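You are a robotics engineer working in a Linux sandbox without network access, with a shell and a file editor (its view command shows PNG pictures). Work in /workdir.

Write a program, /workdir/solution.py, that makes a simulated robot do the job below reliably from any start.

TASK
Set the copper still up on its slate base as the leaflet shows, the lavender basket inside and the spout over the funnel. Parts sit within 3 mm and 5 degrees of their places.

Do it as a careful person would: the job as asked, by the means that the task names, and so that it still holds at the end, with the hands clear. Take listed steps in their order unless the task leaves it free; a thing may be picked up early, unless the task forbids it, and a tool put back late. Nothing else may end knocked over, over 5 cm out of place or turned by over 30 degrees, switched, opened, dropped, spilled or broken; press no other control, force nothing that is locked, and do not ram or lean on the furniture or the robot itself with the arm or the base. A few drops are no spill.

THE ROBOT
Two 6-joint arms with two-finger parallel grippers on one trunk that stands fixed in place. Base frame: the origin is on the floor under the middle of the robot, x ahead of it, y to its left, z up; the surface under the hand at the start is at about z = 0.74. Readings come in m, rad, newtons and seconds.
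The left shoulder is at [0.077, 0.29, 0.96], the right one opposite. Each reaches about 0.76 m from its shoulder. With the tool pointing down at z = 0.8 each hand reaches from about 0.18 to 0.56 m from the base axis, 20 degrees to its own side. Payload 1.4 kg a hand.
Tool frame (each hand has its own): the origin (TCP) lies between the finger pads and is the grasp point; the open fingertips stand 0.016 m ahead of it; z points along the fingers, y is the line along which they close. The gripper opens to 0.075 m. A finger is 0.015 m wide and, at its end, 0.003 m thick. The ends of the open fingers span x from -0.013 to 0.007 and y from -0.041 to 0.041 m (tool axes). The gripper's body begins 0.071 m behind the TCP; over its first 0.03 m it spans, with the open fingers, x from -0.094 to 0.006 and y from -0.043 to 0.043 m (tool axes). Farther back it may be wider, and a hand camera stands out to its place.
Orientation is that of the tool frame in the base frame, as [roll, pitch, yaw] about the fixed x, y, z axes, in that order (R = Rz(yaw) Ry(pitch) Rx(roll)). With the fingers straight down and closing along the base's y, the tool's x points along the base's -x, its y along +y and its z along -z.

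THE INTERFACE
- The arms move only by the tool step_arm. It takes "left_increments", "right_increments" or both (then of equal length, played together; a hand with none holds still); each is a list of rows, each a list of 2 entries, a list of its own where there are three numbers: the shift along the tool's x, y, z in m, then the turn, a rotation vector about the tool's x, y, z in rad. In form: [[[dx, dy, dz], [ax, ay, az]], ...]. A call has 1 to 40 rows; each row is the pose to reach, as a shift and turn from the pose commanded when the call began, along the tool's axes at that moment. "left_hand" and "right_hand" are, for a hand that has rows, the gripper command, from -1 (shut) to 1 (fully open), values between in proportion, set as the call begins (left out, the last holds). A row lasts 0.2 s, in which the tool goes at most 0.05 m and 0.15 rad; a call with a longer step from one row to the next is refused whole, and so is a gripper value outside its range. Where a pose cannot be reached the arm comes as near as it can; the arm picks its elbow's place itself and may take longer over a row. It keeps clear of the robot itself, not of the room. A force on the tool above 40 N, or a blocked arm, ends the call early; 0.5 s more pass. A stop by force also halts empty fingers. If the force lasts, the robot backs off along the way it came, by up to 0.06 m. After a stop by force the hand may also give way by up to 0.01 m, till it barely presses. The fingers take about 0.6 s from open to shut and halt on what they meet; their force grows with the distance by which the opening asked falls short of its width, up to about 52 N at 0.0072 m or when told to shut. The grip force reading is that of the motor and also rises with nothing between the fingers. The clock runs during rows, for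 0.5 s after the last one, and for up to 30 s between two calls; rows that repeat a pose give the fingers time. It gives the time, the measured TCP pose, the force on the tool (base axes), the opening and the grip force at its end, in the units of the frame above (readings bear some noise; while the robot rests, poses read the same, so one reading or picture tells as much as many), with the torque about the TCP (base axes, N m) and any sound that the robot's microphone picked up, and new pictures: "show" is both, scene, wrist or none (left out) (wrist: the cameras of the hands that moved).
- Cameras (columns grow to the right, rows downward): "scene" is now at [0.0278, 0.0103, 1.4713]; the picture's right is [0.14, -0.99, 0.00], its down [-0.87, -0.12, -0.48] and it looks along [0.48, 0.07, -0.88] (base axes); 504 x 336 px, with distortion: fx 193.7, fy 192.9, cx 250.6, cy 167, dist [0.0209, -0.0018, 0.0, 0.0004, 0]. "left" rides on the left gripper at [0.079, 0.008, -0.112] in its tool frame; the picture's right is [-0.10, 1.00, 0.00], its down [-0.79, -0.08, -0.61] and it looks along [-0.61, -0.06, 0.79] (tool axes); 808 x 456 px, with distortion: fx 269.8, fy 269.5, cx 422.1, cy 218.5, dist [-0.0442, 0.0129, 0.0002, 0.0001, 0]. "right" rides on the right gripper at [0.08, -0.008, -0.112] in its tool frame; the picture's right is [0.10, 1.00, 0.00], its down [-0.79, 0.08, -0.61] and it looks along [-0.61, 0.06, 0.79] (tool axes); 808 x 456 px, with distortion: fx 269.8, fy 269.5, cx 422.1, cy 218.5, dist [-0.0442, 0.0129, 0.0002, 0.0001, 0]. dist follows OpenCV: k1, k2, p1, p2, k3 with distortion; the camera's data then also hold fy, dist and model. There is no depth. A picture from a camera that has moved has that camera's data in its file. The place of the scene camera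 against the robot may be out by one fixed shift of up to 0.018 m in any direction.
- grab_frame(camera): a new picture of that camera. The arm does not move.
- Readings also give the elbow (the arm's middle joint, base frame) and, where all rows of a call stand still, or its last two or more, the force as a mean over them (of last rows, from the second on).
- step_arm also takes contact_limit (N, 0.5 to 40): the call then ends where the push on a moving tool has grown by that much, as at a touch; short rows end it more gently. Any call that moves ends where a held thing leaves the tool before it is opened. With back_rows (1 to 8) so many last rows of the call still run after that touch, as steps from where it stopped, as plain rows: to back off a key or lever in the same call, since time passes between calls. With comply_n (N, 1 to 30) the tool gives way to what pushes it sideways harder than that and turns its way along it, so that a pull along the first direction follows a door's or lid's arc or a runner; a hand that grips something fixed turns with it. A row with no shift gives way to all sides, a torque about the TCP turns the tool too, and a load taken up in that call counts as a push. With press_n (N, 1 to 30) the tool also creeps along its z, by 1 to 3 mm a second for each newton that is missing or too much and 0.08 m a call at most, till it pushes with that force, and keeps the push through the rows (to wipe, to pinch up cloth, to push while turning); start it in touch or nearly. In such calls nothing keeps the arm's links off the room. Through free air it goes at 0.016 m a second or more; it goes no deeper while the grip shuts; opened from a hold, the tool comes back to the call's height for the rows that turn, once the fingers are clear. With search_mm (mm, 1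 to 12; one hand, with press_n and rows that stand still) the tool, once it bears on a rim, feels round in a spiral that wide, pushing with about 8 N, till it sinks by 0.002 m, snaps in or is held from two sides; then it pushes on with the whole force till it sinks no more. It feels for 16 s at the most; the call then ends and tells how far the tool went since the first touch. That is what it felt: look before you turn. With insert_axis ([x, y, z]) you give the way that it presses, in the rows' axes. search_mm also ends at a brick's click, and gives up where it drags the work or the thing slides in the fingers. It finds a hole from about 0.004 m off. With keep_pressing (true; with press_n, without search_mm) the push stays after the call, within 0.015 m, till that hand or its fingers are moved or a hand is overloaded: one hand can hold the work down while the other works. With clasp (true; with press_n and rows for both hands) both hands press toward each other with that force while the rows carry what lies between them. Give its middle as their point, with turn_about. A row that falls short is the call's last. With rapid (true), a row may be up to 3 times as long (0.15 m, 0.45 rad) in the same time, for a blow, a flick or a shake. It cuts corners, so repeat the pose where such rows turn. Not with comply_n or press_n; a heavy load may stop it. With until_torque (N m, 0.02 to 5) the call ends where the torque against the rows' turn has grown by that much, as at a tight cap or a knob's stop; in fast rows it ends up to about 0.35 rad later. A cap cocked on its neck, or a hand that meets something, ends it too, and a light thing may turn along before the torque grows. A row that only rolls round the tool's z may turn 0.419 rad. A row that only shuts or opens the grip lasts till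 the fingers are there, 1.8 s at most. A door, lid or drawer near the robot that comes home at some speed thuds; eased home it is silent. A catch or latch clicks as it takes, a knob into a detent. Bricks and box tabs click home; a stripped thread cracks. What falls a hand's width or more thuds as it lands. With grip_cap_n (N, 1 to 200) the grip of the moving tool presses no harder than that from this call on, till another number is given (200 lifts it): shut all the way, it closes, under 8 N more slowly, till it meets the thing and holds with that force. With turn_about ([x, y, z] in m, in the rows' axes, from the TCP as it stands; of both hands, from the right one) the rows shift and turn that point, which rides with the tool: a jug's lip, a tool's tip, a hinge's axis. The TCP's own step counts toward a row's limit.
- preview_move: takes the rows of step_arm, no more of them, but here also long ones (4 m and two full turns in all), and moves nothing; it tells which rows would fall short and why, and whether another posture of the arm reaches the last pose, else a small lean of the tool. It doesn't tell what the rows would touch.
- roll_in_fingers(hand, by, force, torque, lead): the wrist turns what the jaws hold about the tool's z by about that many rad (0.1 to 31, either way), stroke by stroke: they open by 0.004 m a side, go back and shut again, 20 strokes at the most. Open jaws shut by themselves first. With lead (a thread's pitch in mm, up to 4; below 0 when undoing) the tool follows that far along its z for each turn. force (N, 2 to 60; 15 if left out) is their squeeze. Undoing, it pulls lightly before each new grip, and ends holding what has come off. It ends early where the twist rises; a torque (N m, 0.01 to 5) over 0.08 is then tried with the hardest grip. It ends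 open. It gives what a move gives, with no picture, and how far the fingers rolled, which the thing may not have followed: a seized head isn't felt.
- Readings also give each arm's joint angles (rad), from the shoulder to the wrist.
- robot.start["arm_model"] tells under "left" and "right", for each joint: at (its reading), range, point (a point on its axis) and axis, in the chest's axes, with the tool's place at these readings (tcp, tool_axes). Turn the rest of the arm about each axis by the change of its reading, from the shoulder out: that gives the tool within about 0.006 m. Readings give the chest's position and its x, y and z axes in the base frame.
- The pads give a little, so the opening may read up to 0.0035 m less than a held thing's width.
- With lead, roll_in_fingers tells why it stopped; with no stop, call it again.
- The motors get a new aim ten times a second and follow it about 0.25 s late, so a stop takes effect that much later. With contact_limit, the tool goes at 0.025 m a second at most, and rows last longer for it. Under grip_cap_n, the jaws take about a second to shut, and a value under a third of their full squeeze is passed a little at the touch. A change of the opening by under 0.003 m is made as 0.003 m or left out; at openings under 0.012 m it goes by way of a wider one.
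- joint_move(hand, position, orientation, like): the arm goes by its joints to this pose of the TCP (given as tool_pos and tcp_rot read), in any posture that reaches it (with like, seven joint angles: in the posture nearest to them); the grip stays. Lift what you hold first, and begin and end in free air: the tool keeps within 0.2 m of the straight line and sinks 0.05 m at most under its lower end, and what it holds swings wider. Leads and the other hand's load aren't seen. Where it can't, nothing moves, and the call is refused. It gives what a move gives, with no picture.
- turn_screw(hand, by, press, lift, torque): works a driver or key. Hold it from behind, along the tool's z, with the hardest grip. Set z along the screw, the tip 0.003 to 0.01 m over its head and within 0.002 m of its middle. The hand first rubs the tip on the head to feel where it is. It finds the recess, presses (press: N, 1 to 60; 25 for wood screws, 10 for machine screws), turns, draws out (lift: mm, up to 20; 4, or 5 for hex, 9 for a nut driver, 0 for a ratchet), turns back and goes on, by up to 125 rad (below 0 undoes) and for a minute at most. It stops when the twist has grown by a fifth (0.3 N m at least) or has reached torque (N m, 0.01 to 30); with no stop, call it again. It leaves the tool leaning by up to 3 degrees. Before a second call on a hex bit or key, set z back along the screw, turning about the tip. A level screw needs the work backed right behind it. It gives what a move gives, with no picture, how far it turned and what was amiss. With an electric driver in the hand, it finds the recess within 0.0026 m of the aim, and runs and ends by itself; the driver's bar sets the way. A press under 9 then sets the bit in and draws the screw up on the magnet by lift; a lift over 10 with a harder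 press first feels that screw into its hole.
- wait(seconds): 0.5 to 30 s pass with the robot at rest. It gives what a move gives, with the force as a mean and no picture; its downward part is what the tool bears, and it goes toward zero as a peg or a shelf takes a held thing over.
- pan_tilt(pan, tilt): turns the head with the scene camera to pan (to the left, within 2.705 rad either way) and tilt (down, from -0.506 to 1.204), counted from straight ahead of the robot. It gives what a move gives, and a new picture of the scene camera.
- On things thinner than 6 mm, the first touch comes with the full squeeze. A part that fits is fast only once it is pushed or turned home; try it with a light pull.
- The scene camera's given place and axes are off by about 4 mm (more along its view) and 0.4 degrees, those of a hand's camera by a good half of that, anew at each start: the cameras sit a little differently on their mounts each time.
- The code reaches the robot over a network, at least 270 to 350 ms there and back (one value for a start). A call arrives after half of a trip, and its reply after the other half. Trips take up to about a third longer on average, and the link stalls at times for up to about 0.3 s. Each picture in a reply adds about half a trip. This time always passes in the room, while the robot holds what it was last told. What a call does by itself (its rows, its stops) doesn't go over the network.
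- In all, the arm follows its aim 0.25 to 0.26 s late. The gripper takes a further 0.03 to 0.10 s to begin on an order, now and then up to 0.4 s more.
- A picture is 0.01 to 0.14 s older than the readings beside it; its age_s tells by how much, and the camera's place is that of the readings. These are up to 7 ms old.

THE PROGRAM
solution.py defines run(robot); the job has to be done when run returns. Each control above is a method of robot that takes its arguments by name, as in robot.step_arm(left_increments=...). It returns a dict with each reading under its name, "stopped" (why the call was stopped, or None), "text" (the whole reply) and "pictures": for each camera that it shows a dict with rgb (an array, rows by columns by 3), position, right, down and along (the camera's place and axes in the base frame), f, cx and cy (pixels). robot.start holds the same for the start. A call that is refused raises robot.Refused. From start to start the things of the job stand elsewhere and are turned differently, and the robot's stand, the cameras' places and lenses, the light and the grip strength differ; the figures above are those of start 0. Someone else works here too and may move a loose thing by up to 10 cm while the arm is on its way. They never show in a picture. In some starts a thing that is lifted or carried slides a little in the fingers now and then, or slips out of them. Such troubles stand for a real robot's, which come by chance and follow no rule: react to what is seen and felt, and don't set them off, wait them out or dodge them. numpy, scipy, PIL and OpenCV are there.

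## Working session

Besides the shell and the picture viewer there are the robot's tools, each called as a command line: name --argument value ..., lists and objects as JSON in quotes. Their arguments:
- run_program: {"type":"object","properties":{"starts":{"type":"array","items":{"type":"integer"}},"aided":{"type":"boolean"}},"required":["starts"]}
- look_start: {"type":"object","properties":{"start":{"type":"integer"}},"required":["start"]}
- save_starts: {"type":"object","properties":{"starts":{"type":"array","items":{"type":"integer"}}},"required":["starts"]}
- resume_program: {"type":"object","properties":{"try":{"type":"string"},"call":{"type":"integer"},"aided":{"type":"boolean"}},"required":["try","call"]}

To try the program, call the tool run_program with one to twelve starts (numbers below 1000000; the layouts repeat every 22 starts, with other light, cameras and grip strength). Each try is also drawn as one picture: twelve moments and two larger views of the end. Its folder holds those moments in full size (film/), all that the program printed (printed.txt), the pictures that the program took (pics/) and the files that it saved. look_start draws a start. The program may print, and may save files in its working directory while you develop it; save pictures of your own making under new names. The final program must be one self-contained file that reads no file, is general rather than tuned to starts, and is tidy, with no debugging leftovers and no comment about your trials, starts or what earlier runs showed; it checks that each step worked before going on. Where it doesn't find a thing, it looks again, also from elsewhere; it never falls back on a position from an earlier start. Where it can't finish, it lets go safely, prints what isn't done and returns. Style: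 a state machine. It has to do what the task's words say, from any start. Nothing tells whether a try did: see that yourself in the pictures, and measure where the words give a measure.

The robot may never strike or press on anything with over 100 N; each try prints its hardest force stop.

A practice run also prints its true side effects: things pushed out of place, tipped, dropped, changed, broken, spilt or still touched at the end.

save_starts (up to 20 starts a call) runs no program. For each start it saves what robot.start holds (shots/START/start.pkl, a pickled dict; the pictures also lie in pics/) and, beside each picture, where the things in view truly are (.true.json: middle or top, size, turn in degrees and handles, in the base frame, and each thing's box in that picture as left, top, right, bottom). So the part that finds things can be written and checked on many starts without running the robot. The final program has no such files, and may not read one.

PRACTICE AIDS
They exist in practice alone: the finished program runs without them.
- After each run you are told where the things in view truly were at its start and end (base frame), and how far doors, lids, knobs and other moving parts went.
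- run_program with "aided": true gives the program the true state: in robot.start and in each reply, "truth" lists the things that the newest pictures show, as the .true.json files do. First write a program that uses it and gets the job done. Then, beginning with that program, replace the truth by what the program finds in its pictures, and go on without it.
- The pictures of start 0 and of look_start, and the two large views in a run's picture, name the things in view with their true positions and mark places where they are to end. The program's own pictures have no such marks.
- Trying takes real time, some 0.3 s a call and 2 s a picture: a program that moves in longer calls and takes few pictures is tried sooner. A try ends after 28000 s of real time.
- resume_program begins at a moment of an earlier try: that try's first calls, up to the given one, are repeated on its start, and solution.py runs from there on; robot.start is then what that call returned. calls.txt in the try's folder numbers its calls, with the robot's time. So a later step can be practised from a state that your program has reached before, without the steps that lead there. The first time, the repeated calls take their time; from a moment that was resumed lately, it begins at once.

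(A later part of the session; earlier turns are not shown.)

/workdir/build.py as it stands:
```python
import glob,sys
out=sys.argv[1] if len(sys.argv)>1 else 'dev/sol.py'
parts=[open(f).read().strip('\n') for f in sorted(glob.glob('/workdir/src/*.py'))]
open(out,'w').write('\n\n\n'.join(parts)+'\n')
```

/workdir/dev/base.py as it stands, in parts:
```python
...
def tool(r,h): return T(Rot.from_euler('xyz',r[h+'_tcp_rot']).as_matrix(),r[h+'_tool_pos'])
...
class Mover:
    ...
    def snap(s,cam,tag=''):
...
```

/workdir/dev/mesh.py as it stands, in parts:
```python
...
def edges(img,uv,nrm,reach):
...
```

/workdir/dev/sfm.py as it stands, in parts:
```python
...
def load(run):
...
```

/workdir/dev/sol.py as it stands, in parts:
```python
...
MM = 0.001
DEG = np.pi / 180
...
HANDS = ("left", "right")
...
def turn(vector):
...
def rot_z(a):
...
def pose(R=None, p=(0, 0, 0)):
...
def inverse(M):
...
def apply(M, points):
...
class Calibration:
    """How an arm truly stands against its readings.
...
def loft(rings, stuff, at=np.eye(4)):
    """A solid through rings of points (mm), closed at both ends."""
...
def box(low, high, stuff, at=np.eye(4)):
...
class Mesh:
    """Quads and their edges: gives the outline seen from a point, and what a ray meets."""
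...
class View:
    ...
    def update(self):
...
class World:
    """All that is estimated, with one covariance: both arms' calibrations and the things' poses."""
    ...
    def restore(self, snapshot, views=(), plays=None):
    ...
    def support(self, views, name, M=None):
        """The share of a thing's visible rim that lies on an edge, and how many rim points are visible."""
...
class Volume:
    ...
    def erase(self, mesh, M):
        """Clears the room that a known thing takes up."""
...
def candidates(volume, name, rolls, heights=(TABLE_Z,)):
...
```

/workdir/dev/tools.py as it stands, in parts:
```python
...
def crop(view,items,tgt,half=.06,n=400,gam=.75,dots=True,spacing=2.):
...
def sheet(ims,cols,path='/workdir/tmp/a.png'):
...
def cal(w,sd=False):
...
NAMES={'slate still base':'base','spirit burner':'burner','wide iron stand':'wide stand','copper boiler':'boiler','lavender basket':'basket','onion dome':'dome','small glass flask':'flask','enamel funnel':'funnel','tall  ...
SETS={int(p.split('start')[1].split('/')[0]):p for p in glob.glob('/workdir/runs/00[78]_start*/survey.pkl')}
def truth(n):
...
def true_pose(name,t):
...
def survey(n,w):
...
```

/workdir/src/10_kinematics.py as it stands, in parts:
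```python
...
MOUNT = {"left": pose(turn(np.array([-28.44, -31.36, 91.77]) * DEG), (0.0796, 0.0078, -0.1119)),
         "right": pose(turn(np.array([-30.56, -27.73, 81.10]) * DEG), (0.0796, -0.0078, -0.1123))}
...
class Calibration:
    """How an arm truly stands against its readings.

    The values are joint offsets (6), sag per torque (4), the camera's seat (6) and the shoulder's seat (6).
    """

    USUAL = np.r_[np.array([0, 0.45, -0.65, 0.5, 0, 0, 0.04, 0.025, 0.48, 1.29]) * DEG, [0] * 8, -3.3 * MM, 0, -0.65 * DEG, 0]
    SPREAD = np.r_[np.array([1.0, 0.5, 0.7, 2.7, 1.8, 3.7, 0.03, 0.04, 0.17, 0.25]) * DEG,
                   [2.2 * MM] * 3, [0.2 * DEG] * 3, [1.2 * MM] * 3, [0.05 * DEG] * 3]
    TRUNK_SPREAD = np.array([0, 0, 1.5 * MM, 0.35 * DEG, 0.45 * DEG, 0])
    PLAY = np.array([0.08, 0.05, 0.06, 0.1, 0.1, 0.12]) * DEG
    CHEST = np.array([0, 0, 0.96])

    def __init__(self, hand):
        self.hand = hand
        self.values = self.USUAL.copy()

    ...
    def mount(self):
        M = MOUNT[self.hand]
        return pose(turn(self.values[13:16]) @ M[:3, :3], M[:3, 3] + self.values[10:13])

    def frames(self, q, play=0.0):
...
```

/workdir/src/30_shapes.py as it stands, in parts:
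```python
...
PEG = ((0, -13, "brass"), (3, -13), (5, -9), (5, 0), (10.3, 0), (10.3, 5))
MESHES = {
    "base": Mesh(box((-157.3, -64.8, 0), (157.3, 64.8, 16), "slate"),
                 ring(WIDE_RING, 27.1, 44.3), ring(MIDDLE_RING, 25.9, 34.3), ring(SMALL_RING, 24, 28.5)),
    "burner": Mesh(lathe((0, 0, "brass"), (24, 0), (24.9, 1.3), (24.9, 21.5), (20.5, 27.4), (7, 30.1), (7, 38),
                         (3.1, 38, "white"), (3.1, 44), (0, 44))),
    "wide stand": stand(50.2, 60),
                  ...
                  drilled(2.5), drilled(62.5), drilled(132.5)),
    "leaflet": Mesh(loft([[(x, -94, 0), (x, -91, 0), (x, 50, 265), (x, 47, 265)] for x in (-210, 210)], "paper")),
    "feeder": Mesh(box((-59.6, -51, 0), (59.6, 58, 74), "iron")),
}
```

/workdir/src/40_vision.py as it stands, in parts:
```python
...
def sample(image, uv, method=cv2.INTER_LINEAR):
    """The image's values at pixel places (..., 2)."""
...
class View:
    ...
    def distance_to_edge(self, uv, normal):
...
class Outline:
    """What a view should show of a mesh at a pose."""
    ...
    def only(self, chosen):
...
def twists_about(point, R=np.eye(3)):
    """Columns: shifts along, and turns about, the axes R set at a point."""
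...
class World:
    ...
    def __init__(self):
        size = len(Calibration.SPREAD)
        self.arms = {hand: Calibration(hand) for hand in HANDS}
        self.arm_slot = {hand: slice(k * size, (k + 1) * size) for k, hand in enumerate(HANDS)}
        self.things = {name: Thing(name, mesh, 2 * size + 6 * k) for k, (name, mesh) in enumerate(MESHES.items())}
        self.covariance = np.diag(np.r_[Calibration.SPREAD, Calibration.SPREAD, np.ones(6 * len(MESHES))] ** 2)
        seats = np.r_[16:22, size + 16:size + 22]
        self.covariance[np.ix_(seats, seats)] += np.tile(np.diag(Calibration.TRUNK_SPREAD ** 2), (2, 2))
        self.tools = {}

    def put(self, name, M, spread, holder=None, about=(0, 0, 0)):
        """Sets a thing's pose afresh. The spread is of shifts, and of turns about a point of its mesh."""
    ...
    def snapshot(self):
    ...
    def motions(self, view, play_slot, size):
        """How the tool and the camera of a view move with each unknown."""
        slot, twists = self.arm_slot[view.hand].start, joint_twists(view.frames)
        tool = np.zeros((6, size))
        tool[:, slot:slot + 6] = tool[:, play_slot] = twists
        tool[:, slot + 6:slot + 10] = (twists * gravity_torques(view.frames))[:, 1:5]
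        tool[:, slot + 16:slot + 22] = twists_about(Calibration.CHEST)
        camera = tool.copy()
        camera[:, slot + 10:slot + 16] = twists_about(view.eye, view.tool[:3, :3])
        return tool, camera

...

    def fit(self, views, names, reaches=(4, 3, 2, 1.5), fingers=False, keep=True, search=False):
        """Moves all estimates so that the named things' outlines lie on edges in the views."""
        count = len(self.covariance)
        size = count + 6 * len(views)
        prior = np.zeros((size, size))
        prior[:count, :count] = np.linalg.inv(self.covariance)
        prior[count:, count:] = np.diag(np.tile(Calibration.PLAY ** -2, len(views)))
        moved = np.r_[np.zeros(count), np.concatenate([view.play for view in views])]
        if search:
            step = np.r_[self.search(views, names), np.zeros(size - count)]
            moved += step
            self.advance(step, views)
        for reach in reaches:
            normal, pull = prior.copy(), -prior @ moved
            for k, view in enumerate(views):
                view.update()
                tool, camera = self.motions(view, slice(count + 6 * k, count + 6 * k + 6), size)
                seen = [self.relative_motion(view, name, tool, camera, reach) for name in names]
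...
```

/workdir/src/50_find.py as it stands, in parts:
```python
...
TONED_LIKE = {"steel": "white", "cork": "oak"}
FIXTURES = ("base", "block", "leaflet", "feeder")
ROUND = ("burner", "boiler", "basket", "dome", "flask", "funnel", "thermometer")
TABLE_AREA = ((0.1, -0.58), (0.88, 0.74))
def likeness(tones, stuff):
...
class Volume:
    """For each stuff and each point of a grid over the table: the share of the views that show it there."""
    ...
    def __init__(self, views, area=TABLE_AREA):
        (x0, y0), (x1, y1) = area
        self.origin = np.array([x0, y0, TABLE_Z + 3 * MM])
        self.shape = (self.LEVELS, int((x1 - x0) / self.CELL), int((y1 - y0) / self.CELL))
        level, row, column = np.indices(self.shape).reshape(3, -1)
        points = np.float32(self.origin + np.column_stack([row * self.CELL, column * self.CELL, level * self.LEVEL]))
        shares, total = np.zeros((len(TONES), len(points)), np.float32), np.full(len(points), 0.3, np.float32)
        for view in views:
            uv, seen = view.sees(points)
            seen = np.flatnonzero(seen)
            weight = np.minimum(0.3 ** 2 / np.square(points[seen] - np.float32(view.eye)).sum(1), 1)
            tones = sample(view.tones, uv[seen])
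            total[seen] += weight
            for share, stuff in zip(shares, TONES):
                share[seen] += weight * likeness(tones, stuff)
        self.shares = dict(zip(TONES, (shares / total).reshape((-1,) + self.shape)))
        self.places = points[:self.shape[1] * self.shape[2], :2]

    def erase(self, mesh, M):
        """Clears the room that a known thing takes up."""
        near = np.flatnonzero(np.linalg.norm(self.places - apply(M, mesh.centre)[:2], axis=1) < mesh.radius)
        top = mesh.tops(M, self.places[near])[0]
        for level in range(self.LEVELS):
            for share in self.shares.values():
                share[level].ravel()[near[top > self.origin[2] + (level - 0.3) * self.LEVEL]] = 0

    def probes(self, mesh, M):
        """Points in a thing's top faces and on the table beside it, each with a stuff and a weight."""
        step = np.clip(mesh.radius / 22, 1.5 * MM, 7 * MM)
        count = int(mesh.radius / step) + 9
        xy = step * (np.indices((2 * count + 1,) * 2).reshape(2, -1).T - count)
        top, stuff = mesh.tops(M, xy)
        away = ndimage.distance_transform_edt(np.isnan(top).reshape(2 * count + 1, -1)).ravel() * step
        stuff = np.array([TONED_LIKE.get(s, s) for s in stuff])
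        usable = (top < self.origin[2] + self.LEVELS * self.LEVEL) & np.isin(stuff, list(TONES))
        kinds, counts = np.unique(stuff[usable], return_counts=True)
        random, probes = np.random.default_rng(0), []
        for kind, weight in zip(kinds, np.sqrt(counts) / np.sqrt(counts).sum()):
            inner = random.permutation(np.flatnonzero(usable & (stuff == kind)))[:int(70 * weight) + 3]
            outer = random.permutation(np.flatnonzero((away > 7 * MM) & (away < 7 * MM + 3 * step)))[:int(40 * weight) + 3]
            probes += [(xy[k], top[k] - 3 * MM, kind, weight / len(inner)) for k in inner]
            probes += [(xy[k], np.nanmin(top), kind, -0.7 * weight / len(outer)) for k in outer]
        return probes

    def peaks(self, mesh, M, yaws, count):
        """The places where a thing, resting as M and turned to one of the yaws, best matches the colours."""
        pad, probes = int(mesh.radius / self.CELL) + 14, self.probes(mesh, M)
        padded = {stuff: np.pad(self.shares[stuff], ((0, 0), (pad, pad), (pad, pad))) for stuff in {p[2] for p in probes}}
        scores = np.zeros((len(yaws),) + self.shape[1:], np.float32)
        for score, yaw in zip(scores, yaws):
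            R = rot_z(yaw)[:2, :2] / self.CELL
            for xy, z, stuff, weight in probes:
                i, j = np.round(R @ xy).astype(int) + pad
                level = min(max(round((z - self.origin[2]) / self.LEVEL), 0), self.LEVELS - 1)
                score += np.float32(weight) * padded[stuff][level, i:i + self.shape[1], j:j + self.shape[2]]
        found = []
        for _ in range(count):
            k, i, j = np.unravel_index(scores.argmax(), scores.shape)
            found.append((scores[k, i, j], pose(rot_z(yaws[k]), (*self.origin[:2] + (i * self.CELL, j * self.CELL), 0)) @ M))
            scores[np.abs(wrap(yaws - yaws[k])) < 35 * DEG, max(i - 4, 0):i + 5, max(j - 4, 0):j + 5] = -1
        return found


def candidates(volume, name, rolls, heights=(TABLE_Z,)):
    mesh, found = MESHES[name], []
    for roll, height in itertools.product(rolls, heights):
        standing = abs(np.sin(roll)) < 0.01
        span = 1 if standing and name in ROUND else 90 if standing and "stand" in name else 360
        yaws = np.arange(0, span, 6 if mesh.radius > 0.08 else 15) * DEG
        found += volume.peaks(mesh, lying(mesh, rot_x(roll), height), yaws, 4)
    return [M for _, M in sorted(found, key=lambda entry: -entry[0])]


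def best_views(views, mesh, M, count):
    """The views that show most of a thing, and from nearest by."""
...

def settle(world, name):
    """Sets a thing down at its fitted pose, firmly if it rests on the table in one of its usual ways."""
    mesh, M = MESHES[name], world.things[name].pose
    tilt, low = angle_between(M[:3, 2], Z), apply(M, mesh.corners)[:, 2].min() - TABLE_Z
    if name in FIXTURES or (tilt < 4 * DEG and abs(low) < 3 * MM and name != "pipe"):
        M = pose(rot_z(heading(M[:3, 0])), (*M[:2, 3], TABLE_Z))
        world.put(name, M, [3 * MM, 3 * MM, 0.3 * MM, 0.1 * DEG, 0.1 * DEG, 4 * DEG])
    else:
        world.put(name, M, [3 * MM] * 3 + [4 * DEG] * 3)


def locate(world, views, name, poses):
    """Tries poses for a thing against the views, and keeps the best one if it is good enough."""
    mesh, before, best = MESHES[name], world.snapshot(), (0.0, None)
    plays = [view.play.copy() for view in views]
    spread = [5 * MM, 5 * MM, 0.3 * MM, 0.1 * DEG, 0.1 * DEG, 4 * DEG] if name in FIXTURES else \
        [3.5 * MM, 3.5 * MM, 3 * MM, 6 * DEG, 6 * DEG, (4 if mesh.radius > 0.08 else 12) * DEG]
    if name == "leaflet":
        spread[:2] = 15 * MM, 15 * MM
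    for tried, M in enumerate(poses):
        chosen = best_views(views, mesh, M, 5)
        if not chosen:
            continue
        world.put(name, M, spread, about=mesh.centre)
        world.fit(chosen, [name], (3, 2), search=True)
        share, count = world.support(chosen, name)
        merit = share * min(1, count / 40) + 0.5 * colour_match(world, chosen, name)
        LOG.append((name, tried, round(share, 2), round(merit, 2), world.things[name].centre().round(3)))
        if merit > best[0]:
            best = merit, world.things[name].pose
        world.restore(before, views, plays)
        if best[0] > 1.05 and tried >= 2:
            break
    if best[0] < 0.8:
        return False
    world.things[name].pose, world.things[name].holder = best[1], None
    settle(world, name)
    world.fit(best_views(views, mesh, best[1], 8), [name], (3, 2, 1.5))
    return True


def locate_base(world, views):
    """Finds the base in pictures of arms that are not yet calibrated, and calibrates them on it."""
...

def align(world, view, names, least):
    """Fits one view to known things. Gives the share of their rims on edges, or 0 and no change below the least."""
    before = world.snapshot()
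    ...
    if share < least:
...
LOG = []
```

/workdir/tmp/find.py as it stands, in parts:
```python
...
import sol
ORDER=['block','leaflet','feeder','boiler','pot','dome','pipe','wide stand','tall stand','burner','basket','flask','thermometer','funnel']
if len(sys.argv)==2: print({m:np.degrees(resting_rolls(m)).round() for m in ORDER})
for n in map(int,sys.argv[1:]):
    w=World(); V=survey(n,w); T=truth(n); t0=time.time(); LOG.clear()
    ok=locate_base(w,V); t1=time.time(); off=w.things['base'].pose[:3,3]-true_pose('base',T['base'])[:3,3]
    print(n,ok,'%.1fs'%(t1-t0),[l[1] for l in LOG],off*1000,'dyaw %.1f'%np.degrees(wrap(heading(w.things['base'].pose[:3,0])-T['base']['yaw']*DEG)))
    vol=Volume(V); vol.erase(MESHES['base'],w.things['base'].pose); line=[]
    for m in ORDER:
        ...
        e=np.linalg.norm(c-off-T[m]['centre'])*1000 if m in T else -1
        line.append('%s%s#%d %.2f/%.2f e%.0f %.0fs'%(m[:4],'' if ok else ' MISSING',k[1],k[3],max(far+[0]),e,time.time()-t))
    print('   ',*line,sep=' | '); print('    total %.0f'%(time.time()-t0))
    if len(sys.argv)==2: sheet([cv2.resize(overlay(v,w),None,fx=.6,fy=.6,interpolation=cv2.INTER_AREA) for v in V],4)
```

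View /workdir/tmp/a.png

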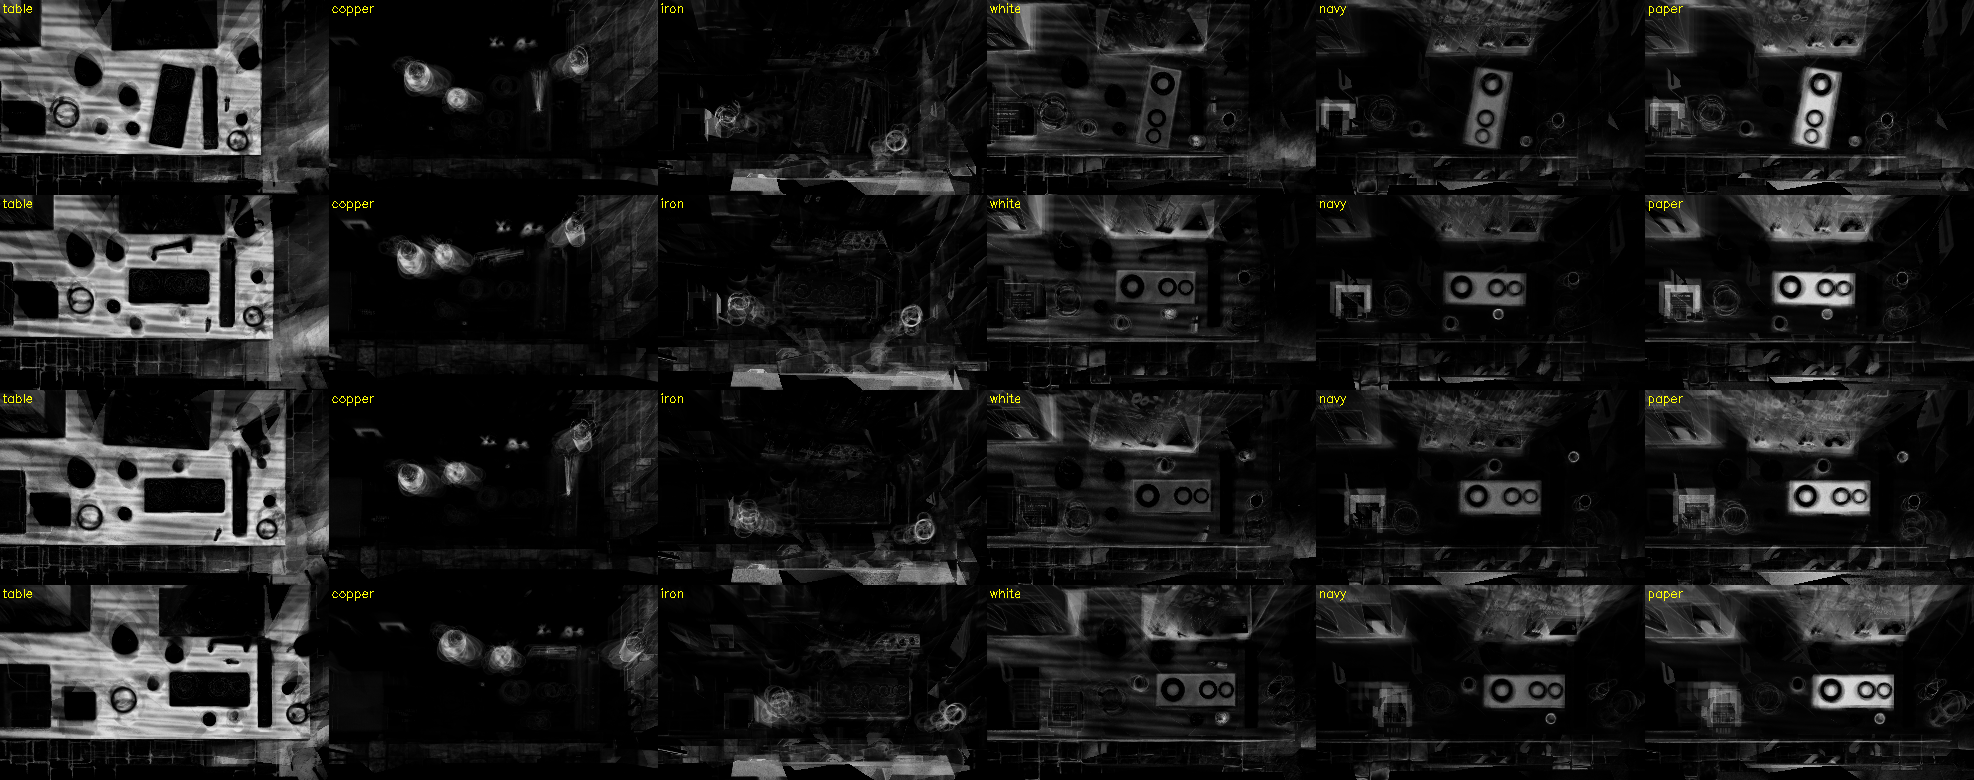

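```bash
cd /workdir && python - <<'E'
s=open('src/50_find.py').read()
s=s.replace('FIXTURES = ("base", "block", "leaflet", "feeder")','FIXTURES = ("base", "block", "leaflet", "other leaflet", "feeder")')
s=s.replace('''        self.places = points[:self.shape[1] * self.shape[2], :2]
''','''        self.places = points[:self.shape[1] * self.shape[2], :2]
        self.allowed = np.ones(self.shape[1:], bool)

    def table_edges(self):
        """The x of the table's near edge and the y of its right edge."""
        bare, (xs, ys) = self.shares["table"][0], self.places.T.reshape((2,) + self.shape[1:])
        xs, ys = xs[:, 0], ys[0]
        near = xs[np.argmax(np.percentile(bare[:, (ys > -0.15) & (ys < 0.5)], 70, axis=1) > 0.5)]
        along = np.percentile(bare[(xs > near + 0.01) & (xs < near + 0.45)], 80, axis=0)
        step = ndimage.gaussian_filter1d(along, 1.5, order=1) * (ndimage.minimum_filter1d(along, 9) < 0.55)
        beyond = np.maximum.accumulate(ndimage.uniform_filter1d(along, 7)) < 0.65
        return near, ys[np.argmax(step * ndimage.maximum_filter1d(beyond, 9))]

    def keep_to_table(self, near, right):
        self.allowed &= (self.places > (near, right)).all(1).reshape(self.shape[1:])
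''')
s=s.replace('''            for share in self.shares.values():
                share[level]''','''            for stuff, share in self.shares.items():
                share[level]''')
s=s.replace('(level - 0.3) * self.LEVEL]] = 0','(level - 0.3) * self.LEVEL]] = 0.6 * (stuff == "table")')
s=s.replace('''            probes += [(xy[k], top[k] - 3 * MM, kind, weight / len(inner)) for k in inner]
            probes += [(xy[k], np.nanmin(top), kind, -0.7 * weight / len(outer)) for k in outer]
''','''            for shown, within, beside in ((kind, 1.0, -0.5), ("table", -0.6, 0.5)):
                probes += [(xy[k], top[k] - 3 * MM, shown, within * weight / len(inner)) for k in inner]
                probes += [(xy[k], np.nanmin(top), shown, beside * weight / len(outer)) for k in outer]
''')
s=s.replace('''        padded = {stuff: np.pad(self.shares[stuff], ((0, 0), (pad, pad), (pad, pad))) for stuff in {p[2] for p in probes}}
        scores = np.zeros((len(yaws),) + self.shape[1:], np.float32)
''','''        padded = {stuff: np.pad(self.shares[stuff], ((0, 0), (pad, pad), (pad, pad)), "edge")
                  for stuff in {probe[2] for probe in probes}}
        scores = np.repeat(np.float32(self.allowed - 1.0)[None], len(yaws), 0)
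''')
s=s.replace('''def settle(world, name):''','''def best_yaw(world, views, name):
    """Turns a nearly round thing about its axis till its legs or its spout lie on edges."""
    thing, merits = world.things[name], []
    poses = [thing.pose @ pose(rot_z(a * DEG)) for a in range(0, 360 if name == "pot" else 90, 4)]
    for M in poses:
        merit = 0.0
        for view in views:
            outline = Outline(view, thing.mesh, M)
            x, y, z = apply(inverse(M), outline.points).T
            outline.only(x > 43 * MM if name == "pot" else (z > 14 * MM) & (z < thing.mesh.corners[:, 2].max() - 14 * MM))
            if len(outline):
                tones = sample(view.tones, outline.uv - 1.5 * outline.normal)
                merit += (1 / (1 + (view.distance_to_edge(outline.uv, outline.normal) / 1.5) ** 2) - 0.4).sum()
                merit += (likeness(tones, outline.stuff[0]) - 0.2).sum()
        merits.append(merit)
    thing.pose = poses[np.argmax(merits)]


def settle(world, name):''')
s=s.replace('''    world.things[name].pose, world.things[name].holder = best[1], None
    settle(world, name)
    world.fit(best_views(views, mesh, best[1], 8), [name], (3, 2, 1.5))
''','''    world.things[name].pose, world.things[name].holder = best[1], None
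    chosen = best_views(views, mesh, best[1], 8)
    if name == "pot" or "stand" in name:
        best_yaw(world, chosen[:6], name)
    settle(world, name)
    world.fit(chosen, [name], (3, 2, 1.5))
''')
s=s.replace('''    if name == "leaflet":
        spread[:2] = 15 * MM, 15 * MM
''','''    if "leaflet" in name:
        spread[:2] = 10 * MM, 10 * MM
''')
s=s.replace('''        yaws = np.arange(0, span, 6 if mesh.radius > 0.08 else 15) * DEG
''','''        yaws = np.arange(0, span, 6 if mesh.radius > 0.08 else 15) * DEG
        if "leaflet" in name or name == "feeder":
            yaws = np.arange(-110, -69, 2) * DEG
''')
s=s.replace('standing and name in ROUND else','standing and name in ROUND + ("pot",) else')
open('src/50_find.py','w').write(s)
s=open('src/30_shapes.py').read()
s=s.replace('''    "leaflet": Mesh(loft([[(x, -94, 0), (x, -91, 0), (x, 50, 265), (x, 47, 265)] for x in (-210, 210)], "paper")),
    "feeder": Mesh(box((-59.6, -51, 0), (59.6, 58, 74), "iron")),
''','''    "leaflet": LEAFLET,
    "other leaflet": LEAFLET,
    "feeder": Mesh(box((-59.6, -51, 0), (59.6, 58, 74), "paper"), box((-40, -88, 74), (40, 25, 75), "white")),
''')
s=s.replace('MESHES = {','LEAFLET = Mesh(loft([[(x, -94, 0), (x, -91, 0), (x, 50, 265), (x, 47, 265)] for x in (-210, 210)], "paper"))\nMESHES = {')
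open('src/30_shapes.py','w').write(s)
s=open('src/40_vision.py').read()
s=s.replace('''        self.covariance = np.diag(np.r_[Calibration.SPREAD, Calibration.SPREAD, np.ones(6 * len(MESHES))] ** 2)
        seats = np.r_[16:22, size + 16:size + 22]
        self.covariance[np.ix_(seats, seats)] += np.tile(np.diag(Calibration.TRUNK_SPREAD ** 2), (2, 2))
        self.tools = {}
''','''        self.first_covariance = np.diag(np.r_[Calibration.SPREAD, Calibration.SPREAD, np.ones(6 * len(MESHES))] ** 2)
        seats = np.r_[16:22, size + 16:size + 22]
        self.first_covariance[np.ix_(seats, seats)] += np.tile(np.diag(Calibration.TRUNK_SPREAD ** 2), (2, 2))
        self.covariance = self.first_covariance.copy()
        self.tools = {}
''')
s=s.replace('fingers=False, keep=True, search=False):','fingers=False, keep=True, search=False, afresh=False):')
s=s.replace('''        if search:
            step = np.r_''','''        if afresh:
            for hand, arm in self.arms.items():
                moved[self.arm_slot[hand]] = arm.values - arm.USUAL
        if search:
            step = np.r_''')
open('src/40_vision.py','w').write(s)
s=open('src/50_find.py').read()
s=s.replace('''def settle(world, name):''','''def settle(world, name, slack=3 * MM):''').replace("[3 * MM, 3 * MM, 0.3 * MM, 0.1 * DEG, 0.1 * DEG, 4 * DEG])\n    else:\n        world.put(name, M, [3 * MM] * 3 + [4 * DEG] * 3)","[slack, slack, 0.3 * MM, 0.1 * DEG, 0.1 * DEG, 10 * DEG])\n    else:\n        world.put(name, M, [slack] * 3 + [10 * DEG] * 3)")
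s=s.replace('''def align(world''','''def fit_afresh(world, views):
    """One fit of both arms and all known things to all views, free of the order in which they were found."""
    names = [name for name, thing in world.things.items() if thing.pose is not None]
    world.covariance = world.first_covariance.copy()
    for name in names:
        settle(world, name, 0.2)
    world.fit(views, [name for name in names if name in MEASURED], (3, 2, 2, 1.5), fingers=True, afresh=True)


def align(world''')
s=s.replace('ROUND = (','MEASURED = tuple(name for name in MESHES if name not in FIXTURES[2:])\nROUND = (')
open('src/50_find.py','w').write(s)
s=open('tmp/find.py').read()
s=s.replace("'leaflet','feeder'","'leaflet','other leaflet','feeder'")
s=s.replace("ok=locate_base(w,V);","ok=locate_base(w,V); fit_afresh(w,V);").replace("vol=Volume(V);","vol=Volume(V); ed=vol.table_edges(); vol.keep_to_table(*ed); print('    edges',np.round(ed,3));")
s=s.replace("    print('   ',*line","    fit_afresh(w,V); out[n]=(w.snapshot(),[v.play.copy() for v in V]); pickle.dump(out[n],open(f'tmp/found{n}.pkl','wb')); print('   ',*line").replace("for n in map","out={}\nfor n in map").replace("[l[1] for l in LOG]","[float(l[1]) for l in LOG]").replace(" %.0fs'%(m[:4]","'%(m[:4]").replace(",e,time.time()-t))",",e))")
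open('tmp/find.py','w').write(s)
E
python build.py; (./py tmp/find.py 0 2 4 6 8 11 > tmp/o1.txt & ./py tmp/find.py 13 15 17 19 21 31 > tmp/o2.txt; wait); cat tmp/o1.txt tmp/o2.txt
```

```text
0 True 4.3s [0.97, 0.0] [ 8.41 -9.14 -0.02] dyaw -2.2
    edges [ 0.27 -0.32]
    | bloc#0 0.90/0.75 e5 | leaf#0 1.01/0.31 e-1 | othe#0 1.06/0.00 e-1 | feed#0 0.84/0.28 e-1 | boil#0 1.12/0.56 e12 | pot#2 1.10/1.10 e11 | dome#0 1.27/0.00 e6 | pipe#0 1.23/0.78 e6 | wide#0 0.96/0.29 e13 | tall#0 1.05/0.29 e8 | burn#0 1.24/0.63 e5 | bask#0 1.04/0.41 e9 | flas#0 1.11/0.20 e8 | ther#0 1.06/0.58 e8 | funn MISSING#1 0.49/0.49 e835
    total 22
2 True 4.6s [0.98, 0.0] [ 7.92  9.61 -0.02] dyaw 1.7
    edges [ 0.27 -0.25]
    | bloc#2 1.00/0.81 e3 | leaf#1 1.07/0.00 e-1 | othe#0 1.10/0.79 e-1 | feed#0 0.94/0.50 e25 | boil#0 1.06/0.60 e8 | pot#1 1.12/0.51 e9 | dome#0 1.32/0.00 e4 | pipe#0 1.11/0.82 e5 | wide#0 1.01/0.47 e8 | tall#0 1.05/0.37 e7 | burn#0 1.31/0.57 e3 | bask#2 1.05/0.40 e5 | flas#0 1.15/0.43 e9 | ther#0 1.25/0.64 e9 | funn#0 1.26/0.71 e6
    total 22
4 True 4.6s [0.97, 0.0] [-4.92 -5.18  0.04] dyaw -0.2
    edges [ 0.26 -0.32]
    | bloc#1 1.14/0.81 e2 | leaf#2 1.11/0.00 e-1 | othe#0 1.12/0.00 e-1 | feed#0 0.94/0.59 e8 | boil#0 0.98/0.50 e7 | pot MISSING#0 0.61/0.61 e1035 | dome#0 1.32/0.62 e4 | pipe#0 1.20/0.75 e3 | wide#0 1.04/0.37 e6 | tall#1 1.11/0.32 e4 | burn#0 1.33/0.65 e4 | bask#0 1.17/0.47 e3 | flas#0 1.18/0.53 e4 | ther MISSING#1 0.66/0.66 e884 | funn#0 1.07/0.49 e3
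    total 20
6 True 4.3s [0.96, 0.0] [18.62  3.85  0.01] dyaw 0.7
    edges [ 0.27 -0.5 ]
    | bloc#1 1.22/0.00 e1 | leaf MISSING#3 0.61/0.61 e-1 | othe MISSING#3 0.61/0.61 e-1 | feed#3 0.84/0.57 e16 | boil#0 1.27/0.45 e6 | pot#0 1.01/1.01 e6 | dome#0 1.27/0.63 e3 | pipe#0 1.13/0.74 e3 | wide#0 1.12/0.31 e4 | tall#0 0.99/0.26 e4 | burn#0 1.21/0.68 e1 | bask#0 1.10/0.35 e3 | flas#0 0.99/0.53 e4 | ther#0 1.09/0.70 e3 | funn#0 1.22/0.28 e1
    total 22
8 True 4.1s [0.91, 0.0] [4.1  3.57 0.04] dyaw 0.1
    edges [ 0.21 -0.45]
    | bloc#1 1.13/0.93 e1 | leaf MISSING#1 0.48/0.48 e-1 | othe MISSING#1 0.48/0.48 e-1 | feed#0 0.82/0.34 e15 | boil#0 1.18/0.43 e3 | pot#0 1.10/0.70 e2 | dome#0 1.24/0.00 e3 | pipe#0 1.14/0.57 e0 | wide#1 1.14/0.37 e1 | tall#0 1.00/0.37 e1 | burn#0 1.22/0.78 e1 | bask#0 1.09/0.54 e1 | flas#0 1.10/0.54 e1 | ther#0 1.22/0.68 e2 | funn#0 1.08/0.00 e1
    total 20
11 True 4.3s [0.92, 0.0] [-17.19  -6.23   0.06] dyaw -0.4
    edges [ 0.19 -0.27]
    | bloc#3 1.06/0.00 e3 | leaf MISSING#1 0.46/0.46 e-1 | othe MISSING#1 0.46/0.46 e-1 | feed#0 0.81/0.36 e-1 | boil#0 1.22/0.00 e4 | pot#2 0.83/0.83 e4 | dome#0 1.21/0.55 e2 | pipe#0 1.05/0.57 e3 | wide#1 1.01/0.25 e4 | tall#1 1.00/0.31 e3 | burn#0 1.14/0.53 e2 | bask#0 1.08/0.43 e5 | flas#0 1.14/0.31 e3 | ther#0 1.07/0.72 e2 | funn#0 1.24/0.20 e1
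    total 22
13 True 4.4s [0.91, 0.0] [-3.   -2.12  0.05] dyaw 0.1
    edges [ 0.26 -0.36]
    | bloc#1 1.02/0.72 e1 | leaf MISSING#3 0.45/0.45 e-1 | othe MISSING#3 0.45/0.45 e-1 | feed#0 0.91/0.28 e17 | boil#1 1.22/0.36 e2 | pot#0 0.97/0.62 e2 | dome#0 1.22/0.00 e2 | pipe#0 1.00/0.54 e1 | wide#1 0.96/0.38 e2 | tall#0 1.17/0.36 e2 | burn#0 1.27/0.62 e3 | bask#0 1.10/0.40 e2 | flas#0 1.13/0.43 e1 | ther#0 1.13/0.62 e2 | funn#0 1.04/0.72 e3
    total 22
15 True 4.7s [0.95, 0.0] [-6.58 -0.5   0.03] dyaw -0.4
    edges [ 0.16 -0.36]
    | bloc#0 1.14/0.82 e3 | leaf MISSING#3 0.57/0.57 e1099 | othe MISSING#3 0.57/0.57 e-1 | feed#0 0.86/0.31 e-1 | boil#0 1.27/0.34 e4 | pot#0 1.01/0.64 e5 | dome#0 1.29/0.57 e2 | pipe#0 1.20/0.69 e3 | wide#0 1.15/0.31 e5 | tall#1 1.06/0.19 e4 | burn#0 1.27/0.64 e3 | bask#0 1.07/0.29 e2 | flas#0 1.09/0.41 e5 | ther#0 1.12/0.65 e3 | funn#0 1.26/0.52 e2
    total 27
17 True 4.4s [0.96, 0.0] [-11.01   2.62   0.07] dyaw 0.2
    edges [ 0.2 -0.4]
    | bloc#0 1.00/0.68 e1 | leaf MISSING#0 0.57/0.57 e1129 | othe MISSING#0 0.57/0.57 e-1 | feed#0 0.84/0.40 e-1 | boil#0 1.25/0.34 e3 | pot#0 1.05/1.05 e3 | dome#0 1.17/0.61 e1 | pipe#0 1.22/0.00 e1 | wide#0 1.12/0.42 e2 | tall#0 1.15/0.52 e3 | burn#0 1.27/0.54 e2 | bask#0 1.18/0.62 e1 | flas#0 1.13/0.68 e3 | ther#0 1.10/0.63 e2 | funn#0 1.20/0.58 e1
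    total 21
19 True 4.5s [0.97, 0.0] [ 3.26 -5.85  0.03] dyaw -0.2
    edges [ 0.26 -0.41]
    | bloc#1 1.03/0.80 e3 | leaf MISSING#2 0.61/0.61 e-1 | othe MISSING#2 0.61/0.61 e-1 | feed#0 0.94/0.26 e-1 | boil#0 1.26/0.45 e4 | pot MISSING#0 0.49/0.49 e1086 | dome#0 1.30/0.52 e3 | pipe#0 1.26/0.75 e3 | wide#1 1.07/0.32 e6 | tall#0 1.08/0.21 e4 | burn#0 1.24/0.61 e3 | bask#0 1.06/0.39 e4 | flas#0 1.15/0.30 e3 | ther#0 1.20/0.71 e3 | funn MISSING#8 0.71/0.71 e865
    total 21
21 True 4.3s [0.96, 0.0] [ -1.   -11.4    0.07] dyaw -1.5
    edges [ 0.31 -0.37]
    | bloc#2 1.11/0.80 e8 | leaf MISSING#0 0.50/0.50 e-1 | othe MISSING#0 0.50/0.50 e-1 | feed MISSING#1 0.74/0.74 e1046 | boil#0 1.21/0.70 e12 | pot MISSING#2 0.55/0.55 e1118 | dome#0 1.20/0.44 e9 | pipe#0 1.17/0.67 e5 | wide#0 1.08/0.32 e11 | tall#1 1.21/0.28 e10 | burn#0 1.22/0.61 e7 | bask#0 1.13/0.10 e6 | flas#0 1.01/0.30 e11 | ther#0 1.11/0.71 e6 | funn#0 1.22/0.25 e3
    total 20
31 True 4.2s [0.95, 0.0] [-0.08 -7.23  0.06] dyaw -0.8
    edges [ 0.26 -0.42]
    | bloc#1 0.87/0.64 e4 | leaf MISSING#0 0.51/0.51 e-1 | othe MISSING#0 0.51/0.51 e-1 | feed#0 0.91/0.27 e9 | boil#0 1.24/0.36 e7 | pot MISSING#1 0.73/0.73 e1087 | dome#0 1.25/0.56 e4 | pipe#0 1.16/0.83 e3 | wide#0 1.08/0.40 e6 | tall#0 1.18/0.35 e5 | burn#0 1.27/0.48 e5 | bask#0 1.00/0.48 e3 | flas#0 1.13/0.66 e5 | ther#0 1.13/0.69 e3 | funn MISSING#8 0.68/0.68 e1018
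    total 24
```

```bash
cd /workdir && cat > tmp/v.py <<'E'
from tools import *
for n in (0,6):
    w=World(); V=survey(n,w); T=truth(n); w.restore(*pickle.load(open(f'tmp/found{n}.pkl','rb'))[:1],V,pickle.load(open(f'tmp/found{n}.pkl','rb'))[1])
    cal(w,True); b=w.things['base']; print(np.sqrt(np.diag(w.covariance)[b.slot])*np.r_[[1000]*3,[1/DEG]*3],(b.pose-true_pose('base',T['base']))[:3,3]*1000)
    print(np.std([v.play for v in V],0)/DEG)
    print(pickle.load(open(SETS[n],'rb'))[0]['r']['truth'][0],T['base'])
E
./py tmp/v.py
```

```text
l [-1.26  0.39 -0.75 -2.85  0.09  2.17] [0.03 0.01 0.44 1.33] [0.16 1.83 1.31] [-0.14  0.12  0.1 ] [-0.23 -0.98 -0.42] [ 0.09 -0.57 -0.  ]
   sd [0.18 0.16 0.24 0.16 0.06 0.1  0.02 0.04 0.09 0.23 0.07 0.19 0.09 0.04 0.04 0.07 1.18 0.89 0.81 0.05 0.08 0.05]
r [-0.57  0.48 -0.11 -0.27  2.62  0.45] [0.03 0.06 0.6  1.39] [-3.12 -0.26  0.  ] [-0.26 -0.28 -0.22] [0.23 0.98 0.97] [ 0.05 -0.73  0.  ]
   sd [0.18 0.16 0.21 0.11 0.07 0.1  0.01 0.04 0.09 0.21 0.06 0.18 0.09 0.04 0.04 0.07 1.18 0.89 0.65 0.06 0.09 0.05]
[0.93 1.48 0.12 0.06 0.05 0.17] [ 8.88 -8.35  0.47]
[0.11 0.02 0.02 0.07 0.12 0.04]
{'name': 'slate still base', 'centre': [0.45, 0.047, 0.753], 'size': [0.315, 0.13, 0.026], 'yaw': 171.0, 'tilt': 0, 'foot_top_z': [0.74, 0.766]} {'name': 'slate still base', 'centre': [0.45, 0.047, 0.753], 'size': [0.315, 0.13, 0.026], 'yaw': 171.0, 'tilt': 0, 'foot_top_z': [0.74, 0.766], 'box': [230, 129, 278, 198]}
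l [ 0.74  0.44 -0.35 -2.36  0.32 -2.42] [0.06 0.02 0.45 1.45] [ 1.39  0.17 -1.4 ] [ 0.26 -0.22  0.12] [ 0.26  3.12 -0.52] [ 0.2  -1.03  0.  ]
   sd [0.17 0.17 0.24 0.16 0.06 0.1  0.02 0.04 0.09 0.23 0.07 0.2  0.09 0.04 0.04 0.07 1.18 0.89 0.83 0.06 0.08 0.05]
r [ 1.18  0.66 -0.92 -3.77  1.06  1.86] [0.03 0.03 0.51 1.32] [-4.78 -1.11  7.64] [-0.28 -0.05  0.02] [-0.26 -3.12 -1.24] [ 0.27 -0.98 -0.  ]
   sd [0.17 0.15 0.21 0.11 0.07 0.1  0.01 0.04 0.09 0.21 0.06 0.17 0.08 0.04 0.04 0.07 1.18 0.89 0.66 0.06 0.09 0.05]
[0.97 1.5  0.12 0.04 0.07 0.17] [17.42  4.52  0.52]
[0.06 0.03 0.03 0.07 0.06 0.05]
{'name': 'slate still base', 'centre': [0.455, -0.102, 0.753], 'size': [0.315, 0.13, 0.026], 'yaw': -90.0, 'tilt': 0, 'foot_top_z': [0.74, 0.766]} {'name': 'slate still base', 'centre': [0.455, -0.102, 0.753], 'size': [0.315, 0.13, 0.026], 'yaw': -90.0, 'tilt': 0, 'foot_top_z': [0.74, 0.766], 'box': [201, 180, 304, 233]}
```

```bash
cd /workdir && cat > tmp/v.py <<'E'
from tools import *
for n in (0,6):
    w=World(); V=survey(n,w); T=truth(n); snap,plays=pickle.load(open('tmp/fits2.pkl','rb'))[n]
    for h in HANDS: w.arms[h].values=snap[0][h]
    for m,(M,_) in snap[2].items(): w.things[m].pose=M
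    for v,p in zip(V,plays): v.play[:]=p; v.update()
    b=w.things['base']; cal(w); print((b.pose-true_pose('base',T['base']))[:3,3]*1000,w.support(V,'base'))
    fit_afresh(w,V); cal(w); print((b.pose-true_pose('base',T['base']))[:3,3]*1000,w.support(V,'base'))
    for m in MEASURED:
        if m in ('pipe','funnel','thermometer'): continue
        print(m[:4],apply(inverse(b.pose),w.things[m].pose[:3,3])[:2]*1e3-apply(inverse(true_pose('base',T['base'])),true_pose(m,T[m])[:3,3])[:2]*1e3,end=' ')
    print()
E
./py tmp/v.py
```

```text
l [-0.49  0.18 -1.27 -2.28  0.04  2.15] [0.03 0.01 0.41 1.38] [-0.08  1.99  0.21] [-0.14  0.11 -0.03] [-10.65   0.41  -3.1 ] [ 0.07 -0.23  0.1 ]
r [ 0.53 -0.04 -0.45  0.42  2.68  0.28] [0.03 0.06 0.41 1.14] [-3.55 -0.4  -2.3 ] [-0.38 -0.42  0.01] [ 1.26  1.19 -3.08] [ 0.05 -0.42  0.01]
[ 1.92 -0.51  0.71] (np.float64(0.9112669245647969), np.int64(4136))
l [-1.29  0.29 -0.54 -2.97  0.06  2.13] [0.04 0.   0.49 1.32] [0.14 1.91 1.3 ] [-0.12  0.13  0.13] [-0.27 -1.06 -0.08] [ 0.09 -0.57 -0.  ]
r [-0.55  0.39 -0.09 -0.23  2.65  0.52] [0.03 0.06 0.58 1.36] [-3.11 -0.4  -0.  ] [-0.3  -0.29 -0.26] [0.27 1.07 0.88] [ 0.06 -0.73  0.  ]
[ 8.68 -8.31  0.51] (np.float64(0.9454238106737503), np.int64(4141))
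base [0. 0.] burn [1.49 0.34] wide [ 4.37 -0.1 ] boil [ 2.74 -2.06] bask [2.58 0.12] dome [ 2.06 -0.89] flas [-2.75  1.88] tall [-2.31  2.47] pot [-2.9  -1.01] bloc [-1.61  0.52] 
l [-0.13  0.38 -0.67 -1.78  0.24 -2.38] [0.04 0.03 0.25 1.26] [ 1.81  0.88 -3.14] [ 0.35 -0.36 -0.02] [-5.35  2.62 -3.45] [ 0.23 -0.85  0.05]
r [ 0.67 -0.26 -0.87 -3.4   1.2   1.91] [0.06 0.04 0.4  1.26] [-4.58 -1.45  5.4 ] [-0.31 -0.08  0.04] [-12.47  -2.29  -4.35] [ 0.33 -0.71 -0.11]
[ 4.73 -0.54  0.51] (np.float64(0.9312235235484675), np.int64(4013))
l [ 0.63  0.96 -0.48 -2.4   0.27 -2.5 ] [0.03 0.02 0.44 1.41] [ 1.38  0.3  -1.4 ] [ 0.29 -0.22  0.16] [0.24 3.5  0.17] [ 0.1  -1.16  0.  ]
r [ 1.13  0.7  -0.89 -3.79  1.01  1.89] [0.03 0.03 0.51 1.34] [-4.78 -1.16  7.63] [-0.29 -0.05 -0.  ] [-0.25 -3.5  -1.65] [ 0.23 -1.07 -0.  ]
[17.57  3.9   0.57] (np.float64(0.9460333250435216), np.int64(4021))
base [-0.  0.] burn [-0.8  -0.69] wide [-2.2   0.38] boil [-1.87  0.72] bask [-0.82  0.14] dome [-0.65  0.38] flas [0.55 0.35] tall [ 0.81 -0.11] pot [0.56 0.51] bloc [ 0.25 -0.6 ] 
```

```bash
cd /workdir && python - <<'E'
s=open('src/10_kinematics.py').read()
s=s.replace("[2.2 * MM] * 3, [0.2 * DEG] * 3, [1.2 * MM] * 3, [0.05 * DEG] * 3]","np.array([1.6, 1.6, 4.5]) * MM, [0.22 * DEG] * 3, [1.5 * MM] * 3, [0.05 * DEG] * 3]")
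s=s.replace("[0] * 8, -3.3 * MM, 0, -0.65 * DEG, 0]","[0] * 8, -1.5 * MM, 0, -0.7 * DEG, 0]")
s=s.replace('''        M = MOUNT[self.hand]
        return pose(turn(self.values[13:16]) @ M[:3, :3], M[:3, 3] + self.values[10:13])
''','''        return MOUNT[self.hand] @ pose(turn(self.values[13:16]), self.values[10:13])
''')
open('src/10_kinematics.py','w').write(s)
s=open('src/40_vision.py').read()
s=s.replace("twists_about(view.eye, view.tool[:3, :3])","twists_about(view.eye, view.camera[:3, :3])")
open('src/40_vision.py','w').write(s)
s=open('dev/tools.py').read()
s+='''
def found(n):
    w=World(); V=survey(n,w); snap,plays=pickle.load(open(f'/workdir/tmp/found{n}.pkl','rb')); w.restore(snap,V,plays); return w,V
def alltruth(n):
    T=truth(n)
    if n in SETS:
        for s in pickle.load(open(SETS[n],'rb')):
            for t in s['r'].get('truth',[]):
                if t['name'] in NAMES: T.setdefault(NAMES[t['name']],t)
    return T
'''
open('dev/tools.py','w').write(s)
E
python build.py; cat > tmp/v.py <<'E'
from tools import *
ims=[]
for n,ms in ((4,['pot']),(19,['pot','funnel','leaflet']),(21,['pot']),(31,['pot','funnel','leaflet'])):
    w=World(); V=survey(n,w); locate_base(w,V); fit_afresh(w,V); T=alltruth(n); G=w.things['base'].pose@inverse(true_pose('base',T['base']))
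    vol=Volume(V); vol.keep_to_table(*vol.table_edges()); vol.erase(MESHES['base'],w.things['base'].pose)
    for m in ms:
        M=G@true_pose(m,T[m]); C=candidates(vol,m,[0.]); print(n,m,M[:2,3],[(c[:2,3]-M[:2,3]).round(3).tolist() for c in C])
        B=best_views(V,MESHES[m],M,4)
        if m!='leaflet': ims+=[crop(v,[(MESHES[m],M)],M[:3,3]+.03*Z,.09 if m=='pot' else .05,220,spacing=4) for v in B]
sheet(ims,8)
E
./py tmp/v.py
```

```text
4 pot [ 0.62 -0.22] [[-0.006, 0.001], [-0.074, 0.613], [-0.058, 0.633], [-0.018, 0.021]]
19 pot [ 0.69 -0.26] [[-0.272, 0.245], [-0.268, 0.197], [-0.26, 0.269], [-0.292, 0.161]]
19 funnel [ 0.33 -0.24] [[0.155, 0.243], [0.083, 0.239], [0.095, 0.259], [0.135, 0.247]]
19 leaflet [0.77 0.02] [[-0.296, -0.002], [-0.3, -0.026], [-0.3, -0.073], [-0.3, -0.097]]
21 pot [ 0.74 -0.26] [[-0.266, 0.293], [-0.262, 0.317], [-0.126, 0.625], [-0.11, 0.509]]
31 pot [ 0.7  -0.28] [[-0.276, 0.274], [-0.268, 0.302], [-0.28, 0.226], [-0.284, 0.322]]
31 funnel [ 0.61 -0.3 ] [[-0.178, 0.311], [-0.198, 0.307], [0.054, 0.519], [-0.126, 0.307]]
31 leaflet [0.75 0.1 ] [[-0.271, -0.152], [-0.271, -0.06], [-0.271, -0.096], [-0.271, -0.172]]
```

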